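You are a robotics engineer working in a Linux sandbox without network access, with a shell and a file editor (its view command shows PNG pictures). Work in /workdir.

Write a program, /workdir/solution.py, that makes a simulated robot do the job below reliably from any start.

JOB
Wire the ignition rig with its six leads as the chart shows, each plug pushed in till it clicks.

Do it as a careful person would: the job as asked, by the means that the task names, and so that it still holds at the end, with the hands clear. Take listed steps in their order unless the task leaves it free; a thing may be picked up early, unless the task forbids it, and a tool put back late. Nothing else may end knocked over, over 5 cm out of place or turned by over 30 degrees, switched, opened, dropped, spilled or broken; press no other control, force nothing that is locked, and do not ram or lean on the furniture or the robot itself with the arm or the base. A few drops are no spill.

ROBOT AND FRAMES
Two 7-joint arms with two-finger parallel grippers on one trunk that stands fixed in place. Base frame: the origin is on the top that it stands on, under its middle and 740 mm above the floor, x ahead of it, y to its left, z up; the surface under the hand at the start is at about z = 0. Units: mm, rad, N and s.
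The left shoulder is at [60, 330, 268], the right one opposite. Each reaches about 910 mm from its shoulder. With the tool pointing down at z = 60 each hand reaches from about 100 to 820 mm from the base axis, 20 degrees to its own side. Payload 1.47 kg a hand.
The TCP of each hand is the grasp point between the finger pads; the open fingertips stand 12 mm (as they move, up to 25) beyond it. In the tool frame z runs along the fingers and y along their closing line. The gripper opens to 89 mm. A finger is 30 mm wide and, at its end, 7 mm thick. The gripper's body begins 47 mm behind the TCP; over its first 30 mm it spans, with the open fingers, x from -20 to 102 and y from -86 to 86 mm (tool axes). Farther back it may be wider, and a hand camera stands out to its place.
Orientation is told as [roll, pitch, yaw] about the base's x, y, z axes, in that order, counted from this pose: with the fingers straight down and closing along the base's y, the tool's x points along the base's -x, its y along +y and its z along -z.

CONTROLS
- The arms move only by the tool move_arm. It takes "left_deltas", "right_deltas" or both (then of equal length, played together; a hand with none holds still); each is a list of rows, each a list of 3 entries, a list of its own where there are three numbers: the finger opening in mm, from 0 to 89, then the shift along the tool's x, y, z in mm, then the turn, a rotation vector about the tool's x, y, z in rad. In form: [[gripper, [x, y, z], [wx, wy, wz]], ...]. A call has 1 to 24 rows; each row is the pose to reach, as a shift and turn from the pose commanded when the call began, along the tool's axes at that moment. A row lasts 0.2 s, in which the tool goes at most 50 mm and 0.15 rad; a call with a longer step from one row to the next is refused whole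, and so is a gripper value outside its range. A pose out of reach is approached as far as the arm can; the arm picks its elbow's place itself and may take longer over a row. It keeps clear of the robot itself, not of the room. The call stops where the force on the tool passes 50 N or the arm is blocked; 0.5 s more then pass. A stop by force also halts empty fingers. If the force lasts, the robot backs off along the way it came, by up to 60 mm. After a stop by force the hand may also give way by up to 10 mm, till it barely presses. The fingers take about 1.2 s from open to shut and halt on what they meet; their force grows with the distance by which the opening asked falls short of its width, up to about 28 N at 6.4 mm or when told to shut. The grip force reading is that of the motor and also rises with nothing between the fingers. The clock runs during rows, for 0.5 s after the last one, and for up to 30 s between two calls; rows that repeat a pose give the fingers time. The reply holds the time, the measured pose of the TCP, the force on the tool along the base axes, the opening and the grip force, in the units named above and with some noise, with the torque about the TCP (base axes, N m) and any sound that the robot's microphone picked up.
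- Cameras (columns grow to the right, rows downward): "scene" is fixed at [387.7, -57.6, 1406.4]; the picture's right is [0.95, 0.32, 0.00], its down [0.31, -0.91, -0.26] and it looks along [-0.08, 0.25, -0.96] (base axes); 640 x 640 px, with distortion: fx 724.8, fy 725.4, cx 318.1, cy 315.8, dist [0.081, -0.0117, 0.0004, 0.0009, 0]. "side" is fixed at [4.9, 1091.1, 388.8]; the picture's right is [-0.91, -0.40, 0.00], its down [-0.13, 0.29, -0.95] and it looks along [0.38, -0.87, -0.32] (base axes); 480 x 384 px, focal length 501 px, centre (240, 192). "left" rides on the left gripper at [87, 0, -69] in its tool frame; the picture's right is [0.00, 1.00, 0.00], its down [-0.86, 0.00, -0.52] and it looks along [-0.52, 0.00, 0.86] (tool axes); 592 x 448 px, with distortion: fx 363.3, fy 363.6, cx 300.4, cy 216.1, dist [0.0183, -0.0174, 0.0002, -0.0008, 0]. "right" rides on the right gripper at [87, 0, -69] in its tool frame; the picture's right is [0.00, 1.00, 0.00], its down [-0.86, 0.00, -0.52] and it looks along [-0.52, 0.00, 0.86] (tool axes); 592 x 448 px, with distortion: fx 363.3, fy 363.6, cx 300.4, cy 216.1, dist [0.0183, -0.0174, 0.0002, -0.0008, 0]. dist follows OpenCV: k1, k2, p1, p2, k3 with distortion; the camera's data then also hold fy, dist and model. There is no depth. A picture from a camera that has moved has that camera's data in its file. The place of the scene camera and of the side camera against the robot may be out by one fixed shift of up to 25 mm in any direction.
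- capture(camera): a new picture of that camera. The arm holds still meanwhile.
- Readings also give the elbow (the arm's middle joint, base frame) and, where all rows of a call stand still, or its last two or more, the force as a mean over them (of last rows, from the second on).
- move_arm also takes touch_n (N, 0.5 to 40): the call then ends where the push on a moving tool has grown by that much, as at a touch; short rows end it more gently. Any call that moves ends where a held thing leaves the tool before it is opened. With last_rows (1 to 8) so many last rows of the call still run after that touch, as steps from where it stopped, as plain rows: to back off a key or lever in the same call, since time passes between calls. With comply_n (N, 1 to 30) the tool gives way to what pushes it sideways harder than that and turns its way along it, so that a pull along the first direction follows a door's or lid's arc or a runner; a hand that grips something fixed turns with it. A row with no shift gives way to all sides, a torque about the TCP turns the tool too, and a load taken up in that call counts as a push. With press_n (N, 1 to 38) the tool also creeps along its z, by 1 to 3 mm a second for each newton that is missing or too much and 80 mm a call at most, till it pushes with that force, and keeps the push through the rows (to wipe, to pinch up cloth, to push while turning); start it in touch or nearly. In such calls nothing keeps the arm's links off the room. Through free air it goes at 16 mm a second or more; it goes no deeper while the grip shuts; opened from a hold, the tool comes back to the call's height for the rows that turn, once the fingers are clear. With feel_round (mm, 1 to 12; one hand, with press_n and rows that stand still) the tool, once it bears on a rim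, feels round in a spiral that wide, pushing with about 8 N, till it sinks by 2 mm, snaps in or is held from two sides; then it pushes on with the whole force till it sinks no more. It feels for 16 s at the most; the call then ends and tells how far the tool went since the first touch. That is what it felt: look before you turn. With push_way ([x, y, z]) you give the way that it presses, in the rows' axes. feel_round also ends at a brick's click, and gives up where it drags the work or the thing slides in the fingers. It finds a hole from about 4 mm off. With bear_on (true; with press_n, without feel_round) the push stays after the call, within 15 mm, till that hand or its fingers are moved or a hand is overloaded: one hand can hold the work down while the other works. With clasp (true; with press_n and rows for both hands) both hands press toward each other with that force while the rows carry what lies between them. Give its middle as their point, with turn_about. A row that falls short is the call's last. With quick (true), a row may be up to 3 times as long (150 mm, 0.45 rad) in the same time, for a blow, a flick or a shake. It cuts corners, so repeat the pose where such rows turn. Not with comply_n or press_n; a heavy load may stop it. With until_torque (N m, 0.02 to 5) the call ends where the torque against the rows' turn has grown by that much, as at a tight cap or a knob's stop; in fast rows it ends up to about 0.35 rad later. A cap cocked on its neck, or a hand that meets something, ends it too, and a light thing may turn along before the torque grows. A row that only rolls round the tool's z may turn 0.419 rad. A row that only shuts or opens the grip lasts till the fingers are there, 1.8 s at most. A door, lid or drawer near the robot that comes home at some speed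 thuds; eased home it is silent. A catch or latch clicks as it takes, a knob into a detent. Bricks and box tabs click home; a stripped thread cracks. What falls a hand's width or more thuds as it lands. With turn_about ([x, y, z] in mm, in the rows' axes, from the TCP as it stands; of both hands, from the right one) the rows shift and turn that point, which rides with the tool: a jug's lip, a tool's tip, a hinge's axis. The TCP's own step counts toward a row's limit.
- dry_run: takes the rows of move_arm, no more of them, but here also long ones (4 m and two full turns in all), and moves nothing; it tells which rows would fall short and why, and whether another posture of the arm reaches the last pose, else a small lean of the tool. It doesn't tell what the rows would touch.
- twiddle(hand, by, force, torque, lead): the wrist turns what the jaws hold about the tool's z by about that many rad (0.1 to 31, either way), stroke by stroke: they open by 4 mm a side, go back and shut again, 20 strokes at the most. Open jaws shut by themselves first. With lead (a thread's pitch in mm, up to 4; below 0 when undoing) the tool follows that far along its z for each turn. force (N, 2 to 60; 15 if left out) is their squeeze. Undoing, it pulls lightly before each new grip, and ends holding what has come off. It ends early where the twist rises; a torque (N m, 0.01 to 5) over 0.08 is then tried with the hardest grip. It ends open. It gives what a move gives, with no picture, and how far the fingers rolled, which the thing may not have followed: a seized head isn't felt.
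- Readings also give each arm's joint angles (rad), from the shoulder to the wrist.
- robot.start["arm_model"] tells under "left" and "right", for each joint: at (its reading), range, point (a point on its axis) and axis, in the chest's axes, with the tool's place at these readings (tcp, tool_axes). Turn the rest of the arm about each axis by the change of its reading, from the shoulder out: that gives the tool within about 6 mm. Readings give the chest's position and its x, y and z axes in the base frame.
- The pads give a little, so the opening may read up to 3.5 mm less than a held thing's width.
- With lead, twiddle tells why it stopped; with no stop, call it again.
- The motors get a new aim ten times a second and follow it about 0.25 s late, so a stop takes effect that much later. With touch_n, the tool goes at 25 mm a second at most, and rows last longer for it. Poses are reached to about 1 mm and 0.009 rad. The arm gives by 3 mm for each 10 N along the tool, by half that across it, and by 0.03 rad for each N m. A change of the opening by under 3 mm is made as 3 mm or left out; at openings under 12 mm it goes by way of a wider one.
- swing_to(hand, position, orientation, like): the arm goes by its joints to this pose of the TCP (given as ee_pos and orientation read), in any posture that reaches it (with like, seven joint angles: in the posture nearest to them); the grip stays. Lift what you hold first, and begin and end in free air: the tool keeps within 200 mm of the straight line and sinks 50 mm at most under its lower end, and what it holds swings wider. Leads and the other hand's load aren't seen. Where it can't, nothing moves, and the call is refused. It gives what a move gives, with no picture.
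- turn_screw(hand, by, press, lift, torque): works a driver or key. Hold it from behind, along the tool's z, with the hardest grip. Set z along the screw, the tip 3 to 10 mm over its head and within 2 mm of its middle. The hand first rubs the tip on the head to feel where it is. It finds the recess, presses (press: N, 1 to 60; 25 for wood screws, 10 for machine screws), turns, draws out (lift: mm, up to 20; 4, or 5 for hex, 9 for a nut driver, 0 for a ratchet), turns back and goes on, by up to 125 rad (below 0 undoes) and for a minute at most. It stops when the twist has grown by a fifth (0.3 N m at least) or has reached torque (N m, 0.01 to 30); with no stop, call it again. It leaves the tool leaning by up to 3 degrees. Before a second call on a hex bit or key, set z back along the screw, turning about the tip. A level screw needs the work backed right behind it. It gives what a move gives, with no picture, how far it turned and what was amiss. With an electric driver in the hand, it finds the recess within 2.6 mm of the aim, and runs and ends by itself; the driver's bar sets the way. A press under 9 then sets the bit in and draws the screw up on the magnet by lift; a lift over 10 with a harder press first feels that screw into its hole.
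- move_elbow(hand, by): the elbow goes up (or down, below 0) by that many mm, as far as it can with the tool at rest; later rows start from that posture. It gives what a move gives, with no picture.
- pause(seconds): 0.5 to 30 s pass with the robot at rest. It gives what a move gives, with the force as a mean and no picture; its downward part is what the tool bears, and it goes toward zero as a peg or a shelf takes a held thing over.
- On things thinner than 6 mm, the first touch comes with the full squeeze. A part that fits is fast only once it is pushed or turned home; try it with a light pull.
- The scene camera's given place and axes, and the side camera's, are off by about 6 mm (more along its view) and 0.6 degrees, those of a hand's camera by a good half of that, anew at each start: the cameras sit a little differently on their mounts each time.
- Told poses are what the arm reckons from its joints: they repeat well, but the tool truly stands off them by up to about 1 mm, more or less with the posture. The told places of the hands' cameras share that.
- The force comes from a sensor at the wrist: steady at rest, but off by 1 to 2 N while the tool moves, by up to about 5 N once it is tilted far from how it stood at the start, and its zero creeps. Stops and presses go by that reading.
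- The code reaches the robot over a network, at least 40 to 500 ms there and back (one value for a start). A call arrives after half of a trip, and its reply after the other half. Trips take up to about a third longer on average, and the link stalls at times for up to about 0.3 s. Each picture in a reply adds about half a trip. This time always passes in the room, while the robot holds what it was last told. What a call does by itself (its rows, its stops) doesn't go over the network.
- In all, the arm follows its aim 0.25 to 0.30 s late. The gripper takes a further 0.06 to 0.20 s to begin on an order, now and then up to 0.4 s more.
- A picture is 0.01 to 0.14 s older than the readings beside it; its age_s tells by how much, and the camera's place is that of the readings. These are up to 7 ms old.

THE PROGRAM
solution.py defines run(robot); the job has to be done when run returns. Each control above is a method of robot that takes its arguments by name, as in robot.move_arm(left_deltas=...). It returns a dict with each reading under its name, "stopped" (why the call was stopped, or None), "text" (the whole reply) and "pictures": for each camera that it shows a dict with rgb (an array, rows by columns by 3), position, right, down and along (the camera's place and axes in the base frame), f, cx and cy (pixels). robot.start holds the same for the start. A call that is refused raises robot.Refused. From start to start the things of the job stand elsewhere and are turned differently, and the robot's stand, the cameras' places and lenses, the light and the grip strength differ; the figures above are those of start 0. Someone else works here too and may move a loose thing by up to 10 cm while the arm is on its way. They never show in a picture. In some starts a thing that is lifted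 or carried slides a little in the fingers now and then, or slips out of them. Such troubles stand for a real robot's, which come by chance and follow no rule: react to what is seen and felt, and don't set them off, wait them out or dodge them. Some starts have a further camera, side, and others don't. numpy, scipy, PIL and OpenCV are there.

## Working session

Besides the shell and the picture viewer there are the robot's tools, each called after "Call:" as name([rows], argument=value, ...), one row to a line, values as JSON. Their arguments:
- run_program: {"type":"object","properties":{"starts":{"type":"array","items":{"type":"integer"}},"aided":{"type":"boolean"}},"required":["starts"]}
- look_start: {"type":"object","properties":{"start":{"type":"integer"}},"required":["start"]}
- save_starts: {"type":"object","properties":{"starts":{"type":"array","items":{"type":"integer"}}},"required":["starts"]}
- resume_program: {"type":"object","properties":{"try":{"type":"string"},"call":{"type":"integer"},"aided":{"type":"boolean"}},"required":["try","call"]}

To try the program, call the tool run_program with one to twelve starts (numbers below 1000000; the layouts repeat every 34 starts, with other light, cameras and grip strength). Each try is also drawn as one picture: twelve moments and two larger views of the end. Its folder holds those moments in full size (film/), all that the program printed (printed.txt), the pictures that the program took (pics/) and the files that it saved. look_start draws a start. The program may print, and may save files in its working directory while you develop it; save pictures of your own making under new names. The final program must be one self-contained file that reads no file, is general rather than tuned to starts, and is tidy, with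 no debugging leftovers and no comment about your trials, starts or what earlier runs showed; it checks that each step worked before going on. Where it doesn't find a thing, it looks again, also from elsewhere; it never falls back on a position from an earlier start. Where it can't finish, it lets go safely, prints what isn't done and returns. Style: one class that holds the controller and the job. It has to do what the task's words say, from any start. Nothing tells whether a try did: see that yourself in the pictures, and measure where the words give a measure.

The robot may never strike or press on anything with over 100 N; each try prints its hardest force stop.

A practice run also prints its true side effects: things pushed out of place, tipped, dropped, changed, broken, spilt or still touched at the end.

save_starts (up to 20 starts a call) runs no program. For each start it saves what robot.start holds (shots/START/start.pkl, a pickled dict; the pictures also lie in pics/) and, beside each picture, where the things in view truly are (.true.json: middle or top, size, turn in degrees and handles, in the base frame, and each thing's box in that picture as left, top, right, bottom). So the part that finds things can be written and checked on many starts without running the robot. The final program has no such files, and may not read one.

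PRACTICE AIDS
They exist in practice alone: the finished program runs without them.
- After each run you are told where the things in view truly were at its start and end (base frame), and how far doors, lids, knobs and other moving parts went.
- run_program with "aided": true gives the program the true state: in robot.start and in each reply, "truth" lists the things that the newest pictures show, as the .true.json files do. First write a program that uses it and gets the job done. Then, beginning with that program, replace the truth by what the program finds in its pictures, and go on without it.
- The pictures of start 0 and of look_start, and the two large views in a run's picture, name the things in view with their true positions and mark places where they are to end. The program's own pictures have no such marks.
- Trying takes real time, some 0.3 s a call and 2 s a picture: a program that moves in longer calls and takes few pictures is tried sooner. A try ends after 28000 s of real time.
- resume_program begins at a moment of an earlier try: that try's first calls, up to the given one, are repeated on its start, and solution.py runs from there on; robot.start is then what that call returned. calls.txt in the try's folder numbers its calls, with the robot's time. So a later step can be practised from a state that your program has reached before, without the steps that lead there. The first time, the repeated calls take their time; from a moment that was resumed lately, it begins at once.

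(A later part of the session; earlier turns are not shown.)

Call:
run_program(starts=[31,5,16,0], aided=true)

```text
start 31: the program ran to its end; ended at 1343 s after 840 calls; force stops 0; side effects: none; picture: runs/008_start31/film.png
truly, at the start (base frame, mm): spark lead middle [347.0, 628.0, 2.0]; orange plug middle [329.0, 520.0, 7.0], turned -110.0 degrees; orange plug middle [371.0, 521.0, 7.0], turned -89.0 degrees; spark lead middle [412.0, 619.0, 2.0]; orange plug middle [405.0, 510.0, 7.0], turned -104.0 degrees; orange plug middle [447.0, 515.0, 7.0], turned -84.0 degrees; spark lead middle [265.0, -119.0, 2.0]; orange plug middle [294.0, -14.0, 7.0], turned -125.0 degrees; orange plug middle [332.0, -33.0, 7.0], turned -119.0 degrees; spark lead middle [475.0, -69.0, 2.0]; orange plug middle [519.0, 31.0, 7.0], turned -150.0 degrees; orange plug middle [553.0, 7.0, 7.0], turned -122.0 degrees; red lead middle [211.0, 615.0, 2.0]; red plug middle [189.0, 511.0, 7.0], turned -136.0 degrees; red plug middle [231.0, 510.0, 7.0], turned -94.0 degrees; blue lead middle [195.0, -132.0, 3.0]
truly, at the end (base frame, mm): spark lead middle [329.0, 347.0, 68.0]; orange plug middle [273.0, 292.0, 52.0], turned 74.0 degrees; orange plug middle [349.0, 300.0, 52.0], turned -87.0 degrees; spark lead middle [275.0, 356.0, 82.0]; orange plug middle [349.0, 400.0, 54.0], turned -23.0 degrees; orange plug middle [273.0, 264.0, 52.0], turned -85.0 degrees; spark lead middle [265.0, -119.0, 2.0]; orange plug middle [294.0, -14.0, 7.0], turned -58.0 degrees; orange plug middle [332.0, -33.0, 7.0], turned -119.0 degrees; spark lead middle [385.0, 98.0, 44.0]; orange plug middle [349.0, 200.0, 52.0], turned -105.0 degrees; orange plug middle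 [527.0, 36.0, 7.0], turned 71.0 degrees; red lead middle [261.0, 361.0, 65.0]; red plug middle [228.0, 469.0, 11.0], turned 2.0 degrees; red plug middle [281.0, 407.0, 54.0], turned 160.0 degrees; blue lead middle [246.0, 96.0, 73.0]
stopped in row 10 (left hand): the force on the tool changed by as much as was asked; the '] [ 0.4  0.8 -0.8]
1298.8    probe (0, 2) depth 2.8 [ 1.    0.21 -0.46]
1302.9    stop: ['stopped in row 7 (left hand): the force on the tool changed by as much as was asked; the c'] [-0.7  2.7  1.4]
1302.9    probe (0, -2) depth 0.2 [-1.3  -0.44  1.79]
1307.0    stop: ['stopped in row 7 (left hand): the force on the tool changed by as much as was asked; the c'] [0.1 1.2 0.9]
1307.0    probe (4.4, 0) depth -0.2 [-1.    0.24  0.18]
1311.1    stop: ['stopped in row 7 (left hand): the force on the tool changed by as much as was asked; the c'] [0.8 1.5 1.2]
1311.1    probe (-4.4, 0) depth -0.2 [-0.8  -0.68 -0.25]
1315.7    stop: ['stopped in row 10 (left hand): the force on the tool changed by as much as was asked; the '] [ 1.3  1.1 -0.6]
1315.7    probe (2.2, 2) depth 3.2 [ 0.9  -0.46 -0.21]
1316.7    push 1.0 front [-4.85  1.44  1.45] [-8.8  -1.45 -0.56]
1317.7    push -0.5 front [-3.99  1.44  1.32] [-12.2    0.34   0.38]
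1318.7    push -2.0 front [-2.74  1.42  1.17] [-10.    -0.52  -0.13]
1319.6    heard snap
1319.6    push -3.5 front [0.2  1.18 1.21] [-8.3  -0.74 -0.17]
1320.6    in hand [-0.35 -0.25 -0.49] [-1.99 -0.51] support 0.53 12.9 pic 186 ('truth', array([  4.1 , -74.44, -28.63]), 1, 1)
1328.1 RESULT SW True
1328.1 look left [-115. -173.   24.] cost 0.6
1330.7    swing left [ 0.31 -0.43 -0.07  2.41  0.52  1.53 -2.23] off [ 0.02  0.   -0.02 -0.   -0.01 -0.    0.01] 
1336.5    plug orange [ -28.8 -253.4    6.6] az 63 pitch 0 support 0.93
1336.5    plug orange [   9.  -272.2    6.6] az 63 pitch 0 support 0.93
1336.5    seated C [1.9  1.14 0.45] 0.90 3
1336.5    seated switch [1.03 1.01 0.48] 0.00 0
1336.5    cord [array([ -29., -253.,    7.]), array([   9., -272.,    7.])] score 0.92 top 8
1336.5    cord [array([ -48., -157.,   41.]), array([-57., -70.,  41.])] score 0.76 top 106
1336.5    cord [array([-48., 157.,  41.]), array([-98., 231.,   6.])] score 0.72 top 99
1336.5    cord [array([-57.,  14.,  41.]), array([ 25., 152.,  44.])] score 0.69 top 101
1336.5    cord [array([ 19., -50.,  41.]), array([ 208., -217.,    7.])] score 0.63 top 102
1336.5    cord [array([ 19., 150.,  41.]), array([-57.,  42.,  41.])] score 0.53 top 103
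1342.8    swing left [ 1.9  -0.95  0.    2.15  0.    1.95 -1.5 ] off [-0.03 -0.01  0.01  0.    0.01 -0.   -0.02] 
Not done: the red lead from battery to 3V.
Not done: the orange lead from C to 4.
Not done: the orange lead from D to 3.

start 5: the program ran to its end; ended at 718 s after 463 calls; force stops 0; side effects: none; picture: runs/008_start5/film.png
truly, at the start (base frame, mm): spark lead middle [653.0, 426.0, 2.0]; orange plug middle [591.0, 337.0, 7.0], turned -135.0 degrees; orange plug middle [629.0, 320.0, 7.0], turned -115.0 degrees; spark lead middle [766.0, 304.0, 2.0]; orange plug middle [664.0, 265.0, 7.0], turned -170.0 degrees; orange plug middle [686.0, 229.0, 7.0], turned -149.0 degrees; spark lead middle [159.0, -180.0, 4.0]; orange plug middle [188.0, -72.0, 7.0], turned -26.0 degrees; orange plug middle [226.0, -95.0, 7.0], turned -118.0 degrees; spark lead middle [201.0, -179.0, 2.0]; orange plug middle [275.0, -98.0, 7.0], turned -160.0 degrees; orange plug middle [299.0, -132.0, 7.0], turned -151.0 degrees; red lead middle [492.0, 476.0, 2.0]; red plug middle [400.0, 421.0, 7.0], turned 177.0 degrees; red plug middle [429.0, 390.0, 7.0], turned -141.0 degrees; blue lead middle [112.0, 62.0, 2.0]
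truly, at the end (base frame, mm): spark lead middle [386.0, 170.0, 64.0]; orange plug middle [459.0, 177.0, 52.0], turned -124.0 degrees; orange plug middle [399.0, 226.0, 52.0], turned 47.0 degrees; spark lead middle [432.0, 211.0, 62.0]; orange plug middle [380.0, 206.0, 52.0], turned -143.0 degrees; orange plug middle [530.0, 248.0, 52.0], turned 62.0 degrees; spark lead middle [391.0, 16.0, 40.0]; orange plug middle [389.0, 107.0, 53.0], turned 37.0 degrees; orange plug middle [257.0, -59.0, 7.0], turned -78.0 degrees; spark lead middle [360.0, 135.0, 64.0]; orange plug middle [318.0, 36.0, 52.0], turned 139.0 degrees; orange plug middle [360.0, 186.0, 52.0], turned -3.0 degrees; red lead middle [450.0, 322.0, 89.0]; red plug middle [419.0, 245.0, 54.0], turned 52.0 degrees; red plug middle [488.0, 301.0, 55.0], turned -118.0 degrees; blue lead middle [112.0, 62.0, 2.0]
hand [ 1.03  0.8  -0.34] [5.36 0.43] support 0.55 13.3 pic 142 ('truth', array([-1.25, -0.02,  0.92]), 4, 0)
 675.8    socket [ 0.68 -0.66 -0.15] 6 marks, off [0.7 0.6 0.2 0.6 0.3 0.3]
 679.2    stop: ['stopped in row 8 (left hand): the force on the tool changed by as much as was asked; the c'] [ 0.4 -0.1  0.6]
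 679.2    probe (0, 0) depth 1.6 [ 0.1  -0.33  0.51]
 684.4    stop: ['stopped in row 14 (left hand): the force on the tool changed by as much as was asked; the '] [ 1.1 -1.1 -2.5]
 684.4    probe (2.2, 0) depth 7.3 [ 3.5   0.23 -1.  ]
 685.2    push 1.0 front [-5.41  1.87  0.05] [-12.9    1.33   2.55]
 686.1    push -0.5 front [-5.18  1.92 -0.09] [-17.2    1.24   3.41]
 687.0    push -2.0 front [-4.83  1.99 -0.37] [-20.2    2.08   3.36]
 687.9    push -3.5 front [-4.3   1.83 -0.43] [-23.4    1.81   3.66]
 688.7    push -5.0 front [-3.05  1.4  -0.79] [-24.5    1.32   3.76]
 689.6    push -6.5 front [-2.44  1.16 -0.45] [-27.6   -0.29   4.05]
 690.5    heard snap
 690.5    push -8.0 front [ 1.32  0.65 -0.61] [-19.4   -1.43   2.48]
 691.4    in hand [2.55 1.56 0.04] [1.75 0.89] support 0.73 13.3 pic 143 ('truth', array([-1.38,  1.  ,  0.41]), 2, 1)
 698.2 RESULT 3 True
 698.2 look left [  35. -140.   24.] cost 1.0
 701.2    swing left [-0.79 -0.12  0.77  1.86 -0.61  1.95  2.44] off [ 0.05  0.01 -0.04 -0.   -0.    0.    0.01] 
 704.0    swing left [ 0.95 -0.65  0.4   2.61 -0.47  1.    1.53] off [-0.   -0.    0.    0.    0.   -0.01 -0.  ] 
 709.2    plug orange [  38.5 -269.7    7. ] az -123 pitch 0 support 0.94
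 709.2    plug blue [-148.2 -156.2    7. ] az 102 pitch 0 support 0.89
 709.2    plug blue [-187.5 -164.4    9.9] az 98 pitch -6 support 0.91
 709.2    seated B [ 1.69 -0.4  -0.85] 0.90 3
 709.2    seated 1 [ 1.51 -0.19 -0.23] 0.82 3
 709.2    seated 2 [ 1.29 -0.73 -0.09] 0.58 3
 709.2    seated 3V [ 1.53 -0.55 -0.36] 0.95 3
 709.2    seated C [ 1.94 -0.76  0.51] 0.90 3
 709.2    seated D [ 1.48 -0.72  0.25] 0.85 3
 709.2    seated 3 [ 1.36 -1.04  0.35] 0.91 3
 709.2    cord [array([-187., -164.,   10.]), array([-148., -156.,    7.])] score 0.89 top 7
 709.2    cord [array([-57.,  70.,  41.]), array([-48., 158.,  41.])] score 0.77 top 120
 709.2    cord [array([  19., -150.,   41.]), array([-57., -14.,  41.])] score 0.41 top 98
 709.2 NO PLAN ('blue', 'switch', 'SW')
 718.1    swing left [-0.95 -0.95  0.    2.15  0.    1.95  0.98] off [-0.  0.  0.  0.  0.  0. -0.] 
Not done: the orange lead from C to 4.
Not done: the blue lead from switch to SW.

start 16: the program ran to its end; ended at 635 s after 427 calls; force stops 0; side effects: none; picture: runs/008_start16/film.png
truly, at the start (base frame, mm): spark lead middle [162.0, 112.0, 2.0]; orange plug middle [237.0, 34.0, 7.0], turned -23.0 degrees; orange plug middle [261.0, 67.0, 7.0], turned -13.0 degrees; spark lead middle [204.0, 180.0, 2.0]; orange plug middle [282.0, 104.0, 7.0], turned -55.0 degrees; orange plug middle [305.0, 139.0, 7.0], turned -34.0 degrees; spark lead middle [720.0, -372.0, 4.0]; orange plug middle [610.0, -360.0, 7.0], turned -102.0 degrees; orange plug middle [625.0, -320.0, 7.0], turned -107.0 degrees; spark lead middle [749.0, -372.0, 4.0]; orange plug middle [713.0, -269.0, 7.0], turned -83.0 degrees; orange plug middle [754.0, -263.0, 7.0], turned -83.0 degrees; red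 lead middle [72.0, 95.0, 2.0]; red plug middle [145.0, 12.0, 7.0], turned -121.0 degrees; red plug middle [160.0, 45.0, 7.0], turned 27.0 degrees; blue lead middle [603.0, -526.0, 2.0]
truly, at the end (base frame, mm): spark lead middle [304.0, -83.0, 55.0]; orange plug middle [388.0, -107.0, 52.0], turned -60.0 degrees; orange plug middle [296.0, 50.0, 10.0], turned 92.0 degrees; spark lead middle [388.0, -9.0, 51.0]; orange plug middle [301.0, 77.0, 8.0], turned 66.0 degrees; orange plug middle [318.0, -36.0, 52.0], turned 147.0 degrees; spark lead middle [437.0, -205.0, 80.0]; orange plug middle [530.0, -248.0, 52.0], turned 78.0 degrees; orange plug middle [380.0, -205.0, 52.0], turned 125.0 degrees; spark lead middle [422.0, -243.0, 64.0]; orange plug middle [459.0, -178.0, 52.0], turned -101.0 degrees; orange plug middle [400.0, -226.0, 52.0], turned 5.0 degrees; red lead middle [290.0, -21.0, 58.0]; red plug middle [168.0, -6.0, 7.0], turned 90.0 degrees; red plug middle [263.0, -77.0, 56.0], turned 119.0 degrees; blue lead middle [422.0, -350.0, 52.0]
.52  1.09 -0.02  1.87 -2.57] off [ 0.    0.   -0.   -0.01  0.    0.    0.  ] 
 583.2    seen 45 [-3.88 -0.    0.3 ] [0.   0.04] support 0.86 2 pic 102
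 585.2    seen 14 [ 0.15  0.   -0.02] [-0.   -0.04] support 0.89 3 pic 103
 588.1    at plug [0.15 0.28 0.17] [-0.2 -0.1 -0.2]
 589.5    width 13.2 27.5
 589.5    in hand [-0.31  0.73 -0.53] [-2.19  0.5 ] support 0.71 13.2 pic 104 ('truth', array([176.25,  45.83, 168.84]), 0, 90)
 599.7    in hand [-0.94  0.26 -2.  ] [-2.91  0.38] support 0.62 12.8 pic 105 ('truth', array([ 72.09,  30.42, -60.98]), 0, 0)
 601.1    in hand [-1.03 -0.61 -2.45] [-2.82  0.23] support 0.67 12.8 pic 106 ('truth', array([ 57.11,  30.03, -61.45]), 0, 0)
 603.4    in hand [-0.82 -0.75 -2.24] [-3.92  0.22] support 0.62 12.8 pic 107 ('truth', array([ 18.11,  30.48, -61.29]), 0, 0)
 603.4    socket [-0.25  2.45  0.06] 3 marks, off [0.9 0.5 0.1]
 607.2    stop: ['stopped in row 11 (right hand): the force on the tool changed by as much as was asked; the'] [ 0.2  0.2 -1.9]
 607.2    probe (0, 0) depth 3.1 [ 1.1   1.41 -0.12]
 608.1    push 1.0 front [-5.62  0.9   0.18] [-8.    0.66  1.08]
 608.9    push -0.5 front [-5.36  0.89 -0.04] [-10.1   -0.1    1.36]
 609.7    push -2.0 front [-4.81  0.85  0.06] [-12.6   -0.74   1.71]
 610.5    push -3.5 front [-4.23  0.87 -0.16] [-15.2   -0.77   2.02]
 611.4    heard snap
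 611.4    push -5.0 front [-0.16  1.06 -0.26] [-9.5  -0.03  1.24]
 612.2    in hand [ 0.84  1.64 -1.79] [-1.84 -0.05] support 0.41 12.8 pic 108 ('truth', array([  2.91,  30.12, -60.94]), 0, 0)
 619.4 RESULT switch True
 619.4 look right [-109. -220.   24.] cost 0.7
 631.2    plug blue [ -81.7 -258.1    6.7] az -54 pitch 0 support 0.88
 631.2    seated C [2.1  2.46 0.23] 0.74 3
 631.2    cord [array([19., 50., 41.]), array([ 78., 235.,   7.])] score 0.81 top 101
 631.2    cord [array([ -82., -258.,    7.]), array([ -48., -157.,   41.])] score 0.80 top 100
 631.2    cord [array([ 92., 254.,   7.]), array([ 19., 150.,  41.])] score 0.77 top 99
 631.2    cord [array([ 19., -50.,  41.]), array([-57., -14.,  41.])] score 0.52 top 102
 631.2    cord [array([  19., -150.,   41.]), array([-57., -42.,  41.])] score 0.52 top 107
 631.2 NO PLAN ('blue', 'switch', 'SW')
 634.9    swing right [-0.95 -0.95  0.    2.15  0.    1.95  1.5 ] off [-0.   -0.01 -0.    0.   -0.   -0.   -0.  ] 
Not done: the orange lead from B to 1.
Not done: the orange lead from A to 2.
Not done: the red lead from battery to 3V.
Not done: the blue lead from switch to SW.

start 0: the program ran to its end; ended at 950 s after 613 calls; force stops 0; side effects: none; picture: runs/008_start0/film.png
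truly, at the start (base frame, mm): spark lead middle [307.0, 634.0, 3.0]; orange plug middle [310.0, 516.0, 7.0], turned -62.0 degrees; orange plug middle [347.0, 545.0, 7.0], turned -13.0 degrees; spark lead middle [452.0, 676.0, 2.0]; orange plug middle [405.0, 577.0, 7.0], turned -126.0 degrees; orange plug middle [446.0, 567.0, 7.0], turned -105.0 degrees; spark lead middle [351.0, -170.0, 2.0]; orange plug middle [313.0, -68.0, 7.0], turned -106.0 degrees; orange plug middle [355.0, -61.0, 7.0], turned -78.0 degrees; spark lead middle [499.0, -118.0, 2.0]; orange plug middle [524.0, -11.0, 7.0], turned -139.0 degrees; orange plug middle [562.0, -29.0, 7.0], turned -112.0 degrees; red lead middle [270.0, 638.0, 4.0]; red plug middle [198.0, 575.0, 7.0], turned -34.0 degrees; red plug middle [238.0, 522.0, 7.0], turned -16.0 degrees; blue lead middle [209.0, -119.0, 2.0]
truly, at the end (base frame, mm): spark lead middle [276.0, 349.0, 68.0]; orange plug middle [349.0, 400.0, 52.0], turned 6.0 degrees; orange plug middle [273.0, 264.0, 52.0], turned -5.0 degrees; spark lead middle [410.0, 390.0, 40.0]; orange plug middle [386.0, 545.0, 7.0], turned 17.0 degrees; orange plug middle [349.0, 300.0, 52.0], turned -104.0 degrees; spark lead middle [278.0, 69.0, 36.0]; orange plug middle [349.0, 100.0, 52.0], turned -142.0 degrees; orange plug middle [356.0, -24.0, 7.0], turned 58.0 degrees; spark lead middle [270.0, 195.0, 65.0]; orange plug middle [349.0, 200.0, 52.0], turned -85.0 degrees; orange plug middle [273.0, 208.0, 52.0], turned 7.0 degrees; red lead middle [309.0, 404.0, 47.0]; red plug middle [282.0, 407.0, 55.0], turned 67.0 degrees; red plug middle [211.0, 353.0, 15.0], turned 133.0 degrees; blue lead middle [241.0, -9.0, 90.0]
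28.8    swing left [ 1.9  -0.95  0.    2.15  0.    1.95  1.5 ] off [-0.1  -0.    0.04 -0.    0.03  0.   -0.07] 
 929.7    no route right [-0.61 -0.95 -0.01  2.15 -0.01  1.95 -1.49] [ 0.84 -0.71  0.6   3.07 -2.06  0.21  2.7 ]
 929.7 plan left blue [-110. -241.    7.] to SW slant 55 roll 0 twist -190 height 117 cost 5.7 (hold 4.1)
 934.8    dry run: left hand would fall short: row 16, 17, 18, 19, 20, 21, 22, 23 (row 16: the arm would meet the robot's body; short by 5.0 mm and 1.868 rad; another posture of the arm reaches the last pose)
 934.8 plan left blue [-110. -241.    7.] to SW slant 55 roll 0 twist -190 height 117 cost 5.9 (hold 4.1)
 937.5    swing left [ 0.88 -0.17  0.27  1.73 -0.4   1.32  2.58] off [-0.02 -0.    0.01 -0.    0.01 -0.   -0.01] 
 939.6    swing left [ 0.86  0.19  0.66  2.19 -0.57  1.31  2.61] off [ 0.02 -0.   -0.02 -0.    0.   -0.   -0.  ] 
 939.6    dry run: left hand would fall short: row 16, 17, 18, 19, 20, 21, 22, 23 (row 16: the arm would meet the robot's body; short by 5.0 mm and 1.868 rad; another posture of the arm reaches the last pose)
 939.6 plan left blue [-110. -241.    7.] to SW slant 55 roll 0 twist -200 height 117 cost 6.0 (hold 4.1)
 942.4    swing left [ 1.52 -0.17 -0.02  1.73 -0.36  1.31  2.48] off [-0.08  0.    0.07 -0.01  0.01 -0.   -0.01] 
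 944.0    swing left [ 2.    0.17 -0.52  2.21 -0.41  1.22  2.47] off [-0.06 -0.01  0.06 -0.   -0.01  0.    0.01] 
 944.0    dry run: left hand would fall short: row 15, 16, 17, 18, 19, 20, 21, 22, 23 (row 15: the arm would meet the robot's body; short by 3.0 mm and 1.344 rad; another posture of the arm reaches the last pose)
 944.0 plan right blue [-110. -241.    7.] to SW slant 45 roll 0 twist -120 height 117 cost 6.1 (hold 3.4)
 946.3    swing left [ 1.86 -0.82 -0.01  1.95 -0.06  1.86  1.47] off [-0.1  -0.    0.04 -0.    0.04 -0.   -0.06] 
 947.4    swing left [ 1.9  -0.95  0.    2.15  0.    1.95  1.5 ] off [-0.1  -0.    0.04 -0.    0.03  0.   -0.07] 
 948.3    no route right [-0.61 -0.95 -0.01  2.15 -0.01  1.95 -1.49] [ 1.01 -0.62  0.17  3.05 -1.74  0.19  2.09]
 948.3 plan left blue [-110. -241.    7.] to SW slant -55 roll 0 twist 170 height 117 cost 7.2 (hold 4.3)
 949.6    no route left [ 1.8  -0.95  0.04  2.15  0.03  1.95  1.43] [ 0.4   0.36  1.17  2.17 -0.73  1.43 -0.4 ]
 949.6 NO PLAN ('blue', 'switch', 'SW')
Not done: the orange lead from B to 1.
Not done: the red lead from battery to 3V.
Not done: the orange lead from D to 3.
Not done: the blue lead from switch to SW.
```

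```bash
cd /workdir; for s in 31 5 16 0; do echo == $s; grep -E "RESULT|NO PLAN|^ *[0-9.]+ plan|dry run|no route|refused" runs/008_start$s/printed.txt | cut -c1-170; done
```

```text
== 31
  25.7 plan left orange [ 45. 259.   7.] to B slant 35 roll 0 twist 0 height 110 cost 0.8 (hold 0.6)
  81.5 RESULT B True
  90.6 plan left orange [-13. 241.   6.] to 1 slant 35 roll 0 twist -60 height 110 cost 0.8 (hold 0.4)
 143.4 RESULT 1 True
 151.7 plan left orange [ 79. 248.   7.] to A slant 35 roll 0 twist 10 height 110 cost 0.5 (hold 0.5)
 221.7 RESULT A False
 229.1 plan left orange [ 92. 251.   7.] to A slant 35 roll -22 twist 0 height 110 cost 1.2 (hold 1.0)
 286.5 RESULT A False
 294.2 plan left orange [ 90. 253.   7.] to A slant 35 roll -22 twist 0 height 110 cost 1.4 (hold 1.1)
 340.7 RESULT A True
 349.0 plan left orange [122. 262.   7.] to 2 slant 55 roll 0 twist -150 height 110 cost 3.4 (hold 1.9)
 400.9 RESULT 2 True
 410.2 plan left red [-94. 249.   7.] to battery slant 35 roll 0 twist 170 height 134 cost 2.0 (hold 0.5)
 515.1 RESULT battery False
 522.6 plan left red [-101.  223.    7.] to battery slant 35 roll 0 twist 160 height 134 cost 2.3 (hold 0.5)
 550.9 plan left red [-101.  223.    7.] to battery slant 35 roll 0 twist 60 height 134 cost 5.6 (hold 0.5)
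 579.9 plan left red [-87. 251.   7.] to battery slant 45 roll 0 twist 170 height 134 cost 1.8 (hold 0.3)
 684.2 RESULT battery False
 691.3 plan left red [-85. 255.   7.] to battery slant 35 roll 0 twist 180 height 134 cost 2.2 (hold 0.5)
 795.0 RESULT battery False
 802.4 plan left red [-82. 256.   7.] to battery slant 35 roll 0 twist 180 height 134 cost 2.2 (hold 0.5)
 861.2 RESULT battery True
 870.8 NO PLAN ('red', 'battery', '3V')
 884.0 plan left orange [   6. -271.    7.] to C slant 35 roll 0 twist 10 height 110 cost 0.5 (hold 0.5)
 889.6    swing refused: it found no way there; nothing moved
 889.6 plan left orange [ 195. -208.    7.] to C slant 35 roll 0 twist 20 height 110 cost 0.5 (hold 0.5)
 936.2 RESULT C True
 946.3 NO PLAN ('orange', 'C', '4')
 946.3 NO PLAN ('orange', 'D', '3')
 946.3 plan left blue [-133. -260.    7.] to switch slant 35 roll 0 twist -60 height 110 cost 1.5 (hold 0.5)
1039.4 RESULT switch True
1049.7 plan left blue [-181. -265.    7.] to SW slant 45 roll 0 twist 40 height 110 cost 1.0 (hold 0.9)
1143.1 RESULT SW False
1150.4 plan left blue [-177. -279.    7.] to SW slant 55 roll 0 twist -10 height 110 cost 1.5 (hold 1.4)
1245.4 RESULT SW False
1252.7 plan left blue [-173. -276.    7.] to SW slant 55 roll 0 twist -20 height 110 cost 1.4 (hold 1.4)
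1328.1 RESULT SW True
== 5
  30.1 plan left orange [  3. 246.   7.] to B slant 35 roll 0 twist -10 height 110 cost 0.5 (hold 0.5)
  80.2 RESULT B True
  89.8 plan left orange [ 61. 251.   7.] to 1 slant -55 roll 0 twist 40 height 110 cost 1.4 (hold 1.3)
 137.1 RESULT 1 True
 145.1 plan left orange [140. 236.   7.] to A slant -75 roll 0 twist -150 height 110 cost 3.3 (hold 2.5)
 195.2 RESULT A True
 205.3 plan left orange [ 81. 241.   7.] to 2 slant 45 roll 0 twist -160 height 110 cost 1.5 (hold 0.6)
 253.3 RESULT 2 True
 262.7 plan left red [-154.  166.    7.] to battery slant 35 roll 0 twist 20 height 110 cost 0.7 (hold 0.5)
 310.2 RESULT battery True
 319.6 plan left red [-201.  164.    7.] to 3V slant -65 roll 0 twist -80 height 110 cost 2.5 (hold 1.9)
 365.1 RESULT 3V True
 382.4 plan left orange [   1. -307.    7.] to C slant -65 roll 0 twist 150 height 110 cost 3.2 (hold 1.8)
 431.8 RESULT C True
 512.1 plan left orange [  87. -263.    7.] to D slant -65 roll 0 twist 60 height 110 cost 2.7 (hold 1.8)
 574.9 RESULT D False
 584.4 plan left orange [  88. -265.    7.] to D slant 45 roll 0 twist -50 height 110 cost 1.5 (hold 1.4)
 635.1 RESULT D True
 644.1 plan left orange [ 128. -267.    7.] to 3 slant -55 roll 0 twist -70 height 110 cost 1.5 (hold 1.2)
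 698.2 RESULT 3 True
 709.2 NO PLAN ('blue', 'switch', 'SW')
== 16
  24.9 plan right orange [ 15. 244.   7.] to B slant -55 roll 0 twist -20 height 110 cost 1.5 (hold 1.5)
  70.6 RESULT B True
  77.3 NO PLAN ('orange', 'B', '1')
  77.3 plan right orange [138. 269.   7.] to A slant -65 roll 0 twist -180 height 110 cost 3.1 (hold 1.8)
 137.6 RESULT A True
 144.9 NO PLAN ('orange', 'A', '2')
 144.9 plan right red [-30. 308.   7.] to battery slant -65 roll 0 twist -200 height 110 cost 6.0 (hold 1.8)
 206.8 RESULT battery True
 213.8 NO PLAN ('red', 'battery', '3V')
 224.8 plan right orange [ 143. -284.    7.] to C slant 45 roll 0 twist -20 height 110 cost 1.0 (hold 0.8)
 282.9 RESULT C True
 290.3 plan right orange [ 137. -264.    7.] to 4 slant 55 roll 0 twist -90 height 110 cost 1.6 (hold 1.3)
 349.8 RESULT 4 True
 358.7 plan right orange [  -5. -272.    7.] to D slant -65 roll 0 twist 110 height 110 cost 2.3 (hold 1.8)
 405.2 RESULT D True
 412.4 plan right orange [  32. -242.    7.] to 3 slant 35 roll 22 twist 110 height 110 cost 1.2 (hold 0.6)
 458.1 RESULT 3 True
 467.9 plan right blue [-165. -282.    7.] to switch slant 45 roll 0 twist -160 height 110 cost 1.9 (hold 0.8)
 563.8 RESULT switch False
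 573.0 plan right blue [-171. -283.    7.] to switch slant 45 roll 0 twist -140 height 110 cost 1.7 (hold 0.8)
 619.4 RESULT switch True
 631.2 NO PLAN ('blue', 'switch', 'SW')
== 0
  25.0 plan left orange [115. 305.   7.] to B slant 35 roll 0 twist 0 height 110 cost 0.5 (hold 0.5)
  75.1 RESULT B True
  84.3 plan left orange [ 53. 306.   7.] to 1 slant 55 roll 0 twist -220 height 110 cost 3.4 (hold 1.3)
  95.9    dry run: left hand would fall short: row 14, 15, 16, 17, 18, 19, 20, 21, 22, 23 (row 14: the arm would meet the robot's body; short by 7.0 mm and 1.484 rad; ano
  95.9 plan left orange [ 53. 306.   7.] to 1 slant 55 roll 0 twist -220 height 110 cost 3.4 (hold 1.3)
 100.1    dry run: left hand would fall short: row 14, 15, 16, 17, 18, 19, 20, 21, 22, 23 (row 14: the arm would meet the robot's body; short by 7.0 mm and 1.484 rad; ano
 100.1 plan left orange [ 53. 306.   7.] to 1 slant 55 roll 0 twist -220 height 110 cost 3.5 (hold 1.3)
 104.6    dry run: left hand would fall short: row 14, 15, 16, 17, 18, 19, 20, 21, 22, 23 (row 14: the arm would meet the robot's body; short by 7.0 mm and 1.484 rad; ano
 104.6 NO PLAN ('orange', 'B', '1')
 104.6 plan left orange [-18. 255.   7.] to A slant 35 roll 0 twist 90 height 110 cost 0.9 (hold 0.5)
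 162.0 RESULT A True
 170.6 plan left orange [ 46. 277.   7.] to 2 slant 35 roll 0 twist -50 height 110 cost 2.3 (hold 1.4)
 217.3 RESULT 2 True
 227.7 plan left red [-145.  322.    7.] to battery slant 45 roll 0 twist -60 height 110 cost 1.2 (hold 0.8)
 324.5 RESULT battery False
 331.7 plan left red [-122.  315.    7.] to battery slant -75 roll 0 twist -20 height 110 cost 3.6 (hold 2.5)
 379.5 RESULT battery True
 387.1 NO PLAN ('red', 'battery', '3V')
 396.9 plan left orange [ 196. -249.    7.] to C slant 35 roll 0 twist 30 height 110 cost 0.7 (hold 0.5)
 446.6 RESULT C True
 454.4 plan left orange [ 205. -238.    7.] to 4 slant 55 roll 0 twist -100 height 110 cost 2.0 (hold 1.3)
 501.1 RESULT 4 True
 508.8 plan left orange [ -21. -305.    7.] to D slant 45 roll 0 twist -60 height 110 cost 1.2 (hold 0.8)
 558.2 RESULT D True
 569.1 NO PLAN ('orange', 'D', '3')
 569.1 plan left blue [ -60. -265.    7.] to switch slant 45 roll 0 twist 10 height 124 cost 4.0 (hold 0.8)
 581.7    dry run: left hand would fall short: row 1, 2, 3 (row 1: the arm would meet the other arm; short by 50.0 mm and 0.0 rad; another posture of the arm reaches the 
 581.7 plan left blue [ -60. -265.    7.] to switch slant 45 roll 0 twist 10 height 124 cost 4.1 (hold 0.8)
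 584.2    swing refused: it found no way there; nothing moved
 584.2 plan left blue [ -99. -249.    7.] to switch slant 55 roll 0 twist -140 height 124 cost 5.6 (hold 1.3)
 677.3 RESULT switch False
 684.6 plan left blue [ -47. -250.    7.] to switch slant 45 roll 0 twist 0 height 124 cost 4.0 (hold 0.8)
 766.8 RESULT switch True
 776.1 plan left blue [-107. -242.    7.] to SW slant 35 roll 0 twist -50 height 119 cost 3.8 (hold 3.6)
 876.7 RESULT SW False
 883.9 plan right blue [-110. -241.    7.] to SW slant 35 roll 0 twist -60 height 117 cost 4.9 (hold 2.9)
 897.4    no route right [ 0.   -0.6   0.9   2.64  1.86  0.79 -2.11] [ 1.   -0.64  0.29  3.06 -1.91  0.25  2.36]
 897.4 plan left blue [-110. -241.    7.] to SW slant 45 roll 0 twist -120 height 117 cost 4.9 (hold 3.4)
 924.9 plan right blue [-110. -241.    7.] to SW slant 35 roll 0 twist -140 height 117 cost 5.5 (hold 2.8)
 929.7    no route right [-0.61 -0.95 -0.01  2.15 -0.01  1.95 -1.49] [ 0.84 -0.71  0.6   3.07 -2.06  0.21  2.7 ]
 929.7 plan left blue [-110. -241.    7.] to SW slant 55 roll 0 twist -190 height 117 cost 5.7 (hold 4.1)
 934.8    dry run: left hand would fall short: row 16, 17, 18, 19, 20, 21, 22, 23 (row 16: the arm would meet the robot's body; short by 5.0 mm and 1.868 rad; another pos
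 934.8 plan left blue [-110. -241.    7.] to SW slant 55 roll 0 twist -190 height 117 cost 5.9 (hold 4.1)
 939.6    dry run: left hand would fall short: row 16, 17, 18, 19, 20, 21, 22, 23 (row 16: the arm would meet the robot's body; short by 5.0 mm and 1.868 rad; another pos
 939.6 plan left blue [-110. -241.    7.] to SW slant 55 roll 0 twist -200 height 117 cost 6.0 (hold 4.1)
 944.0    dry run: left hand would fall short: row 15, 16, 17, 18, 19, 20, 21, 22, 23 (row 15: the arm would meet the robot's body; short by 3.0 mm and 1.344 rad; another
 944.0 plan right blue [-110. -241.    7.] to SW slant 45 roll 0 twist -120 height 117 cost 6.1 (hold 3.4)
 948.3    no route right [-0.61 -0.95 -0.01  2.15 -0.01  1.95 -1.49] [ 1.01 -0.62  0.17  3.05 -1.74  0.19  2.09]
 948.3 plan left blue [-110. -241.    7.] to SW slant -55 roll 0 twist 170 height 117 cost 7.2 (hold 4.3)
 949.6    no route left [ 1.8  -0.95  0.04  2.15  0.03  1.95  1.43] [ 0.4   0.36  1.17  2.17 -0.73  1.43 -0.4 ]
 949.6 NO PLAN ('blue', 'switch', 'SW')
```

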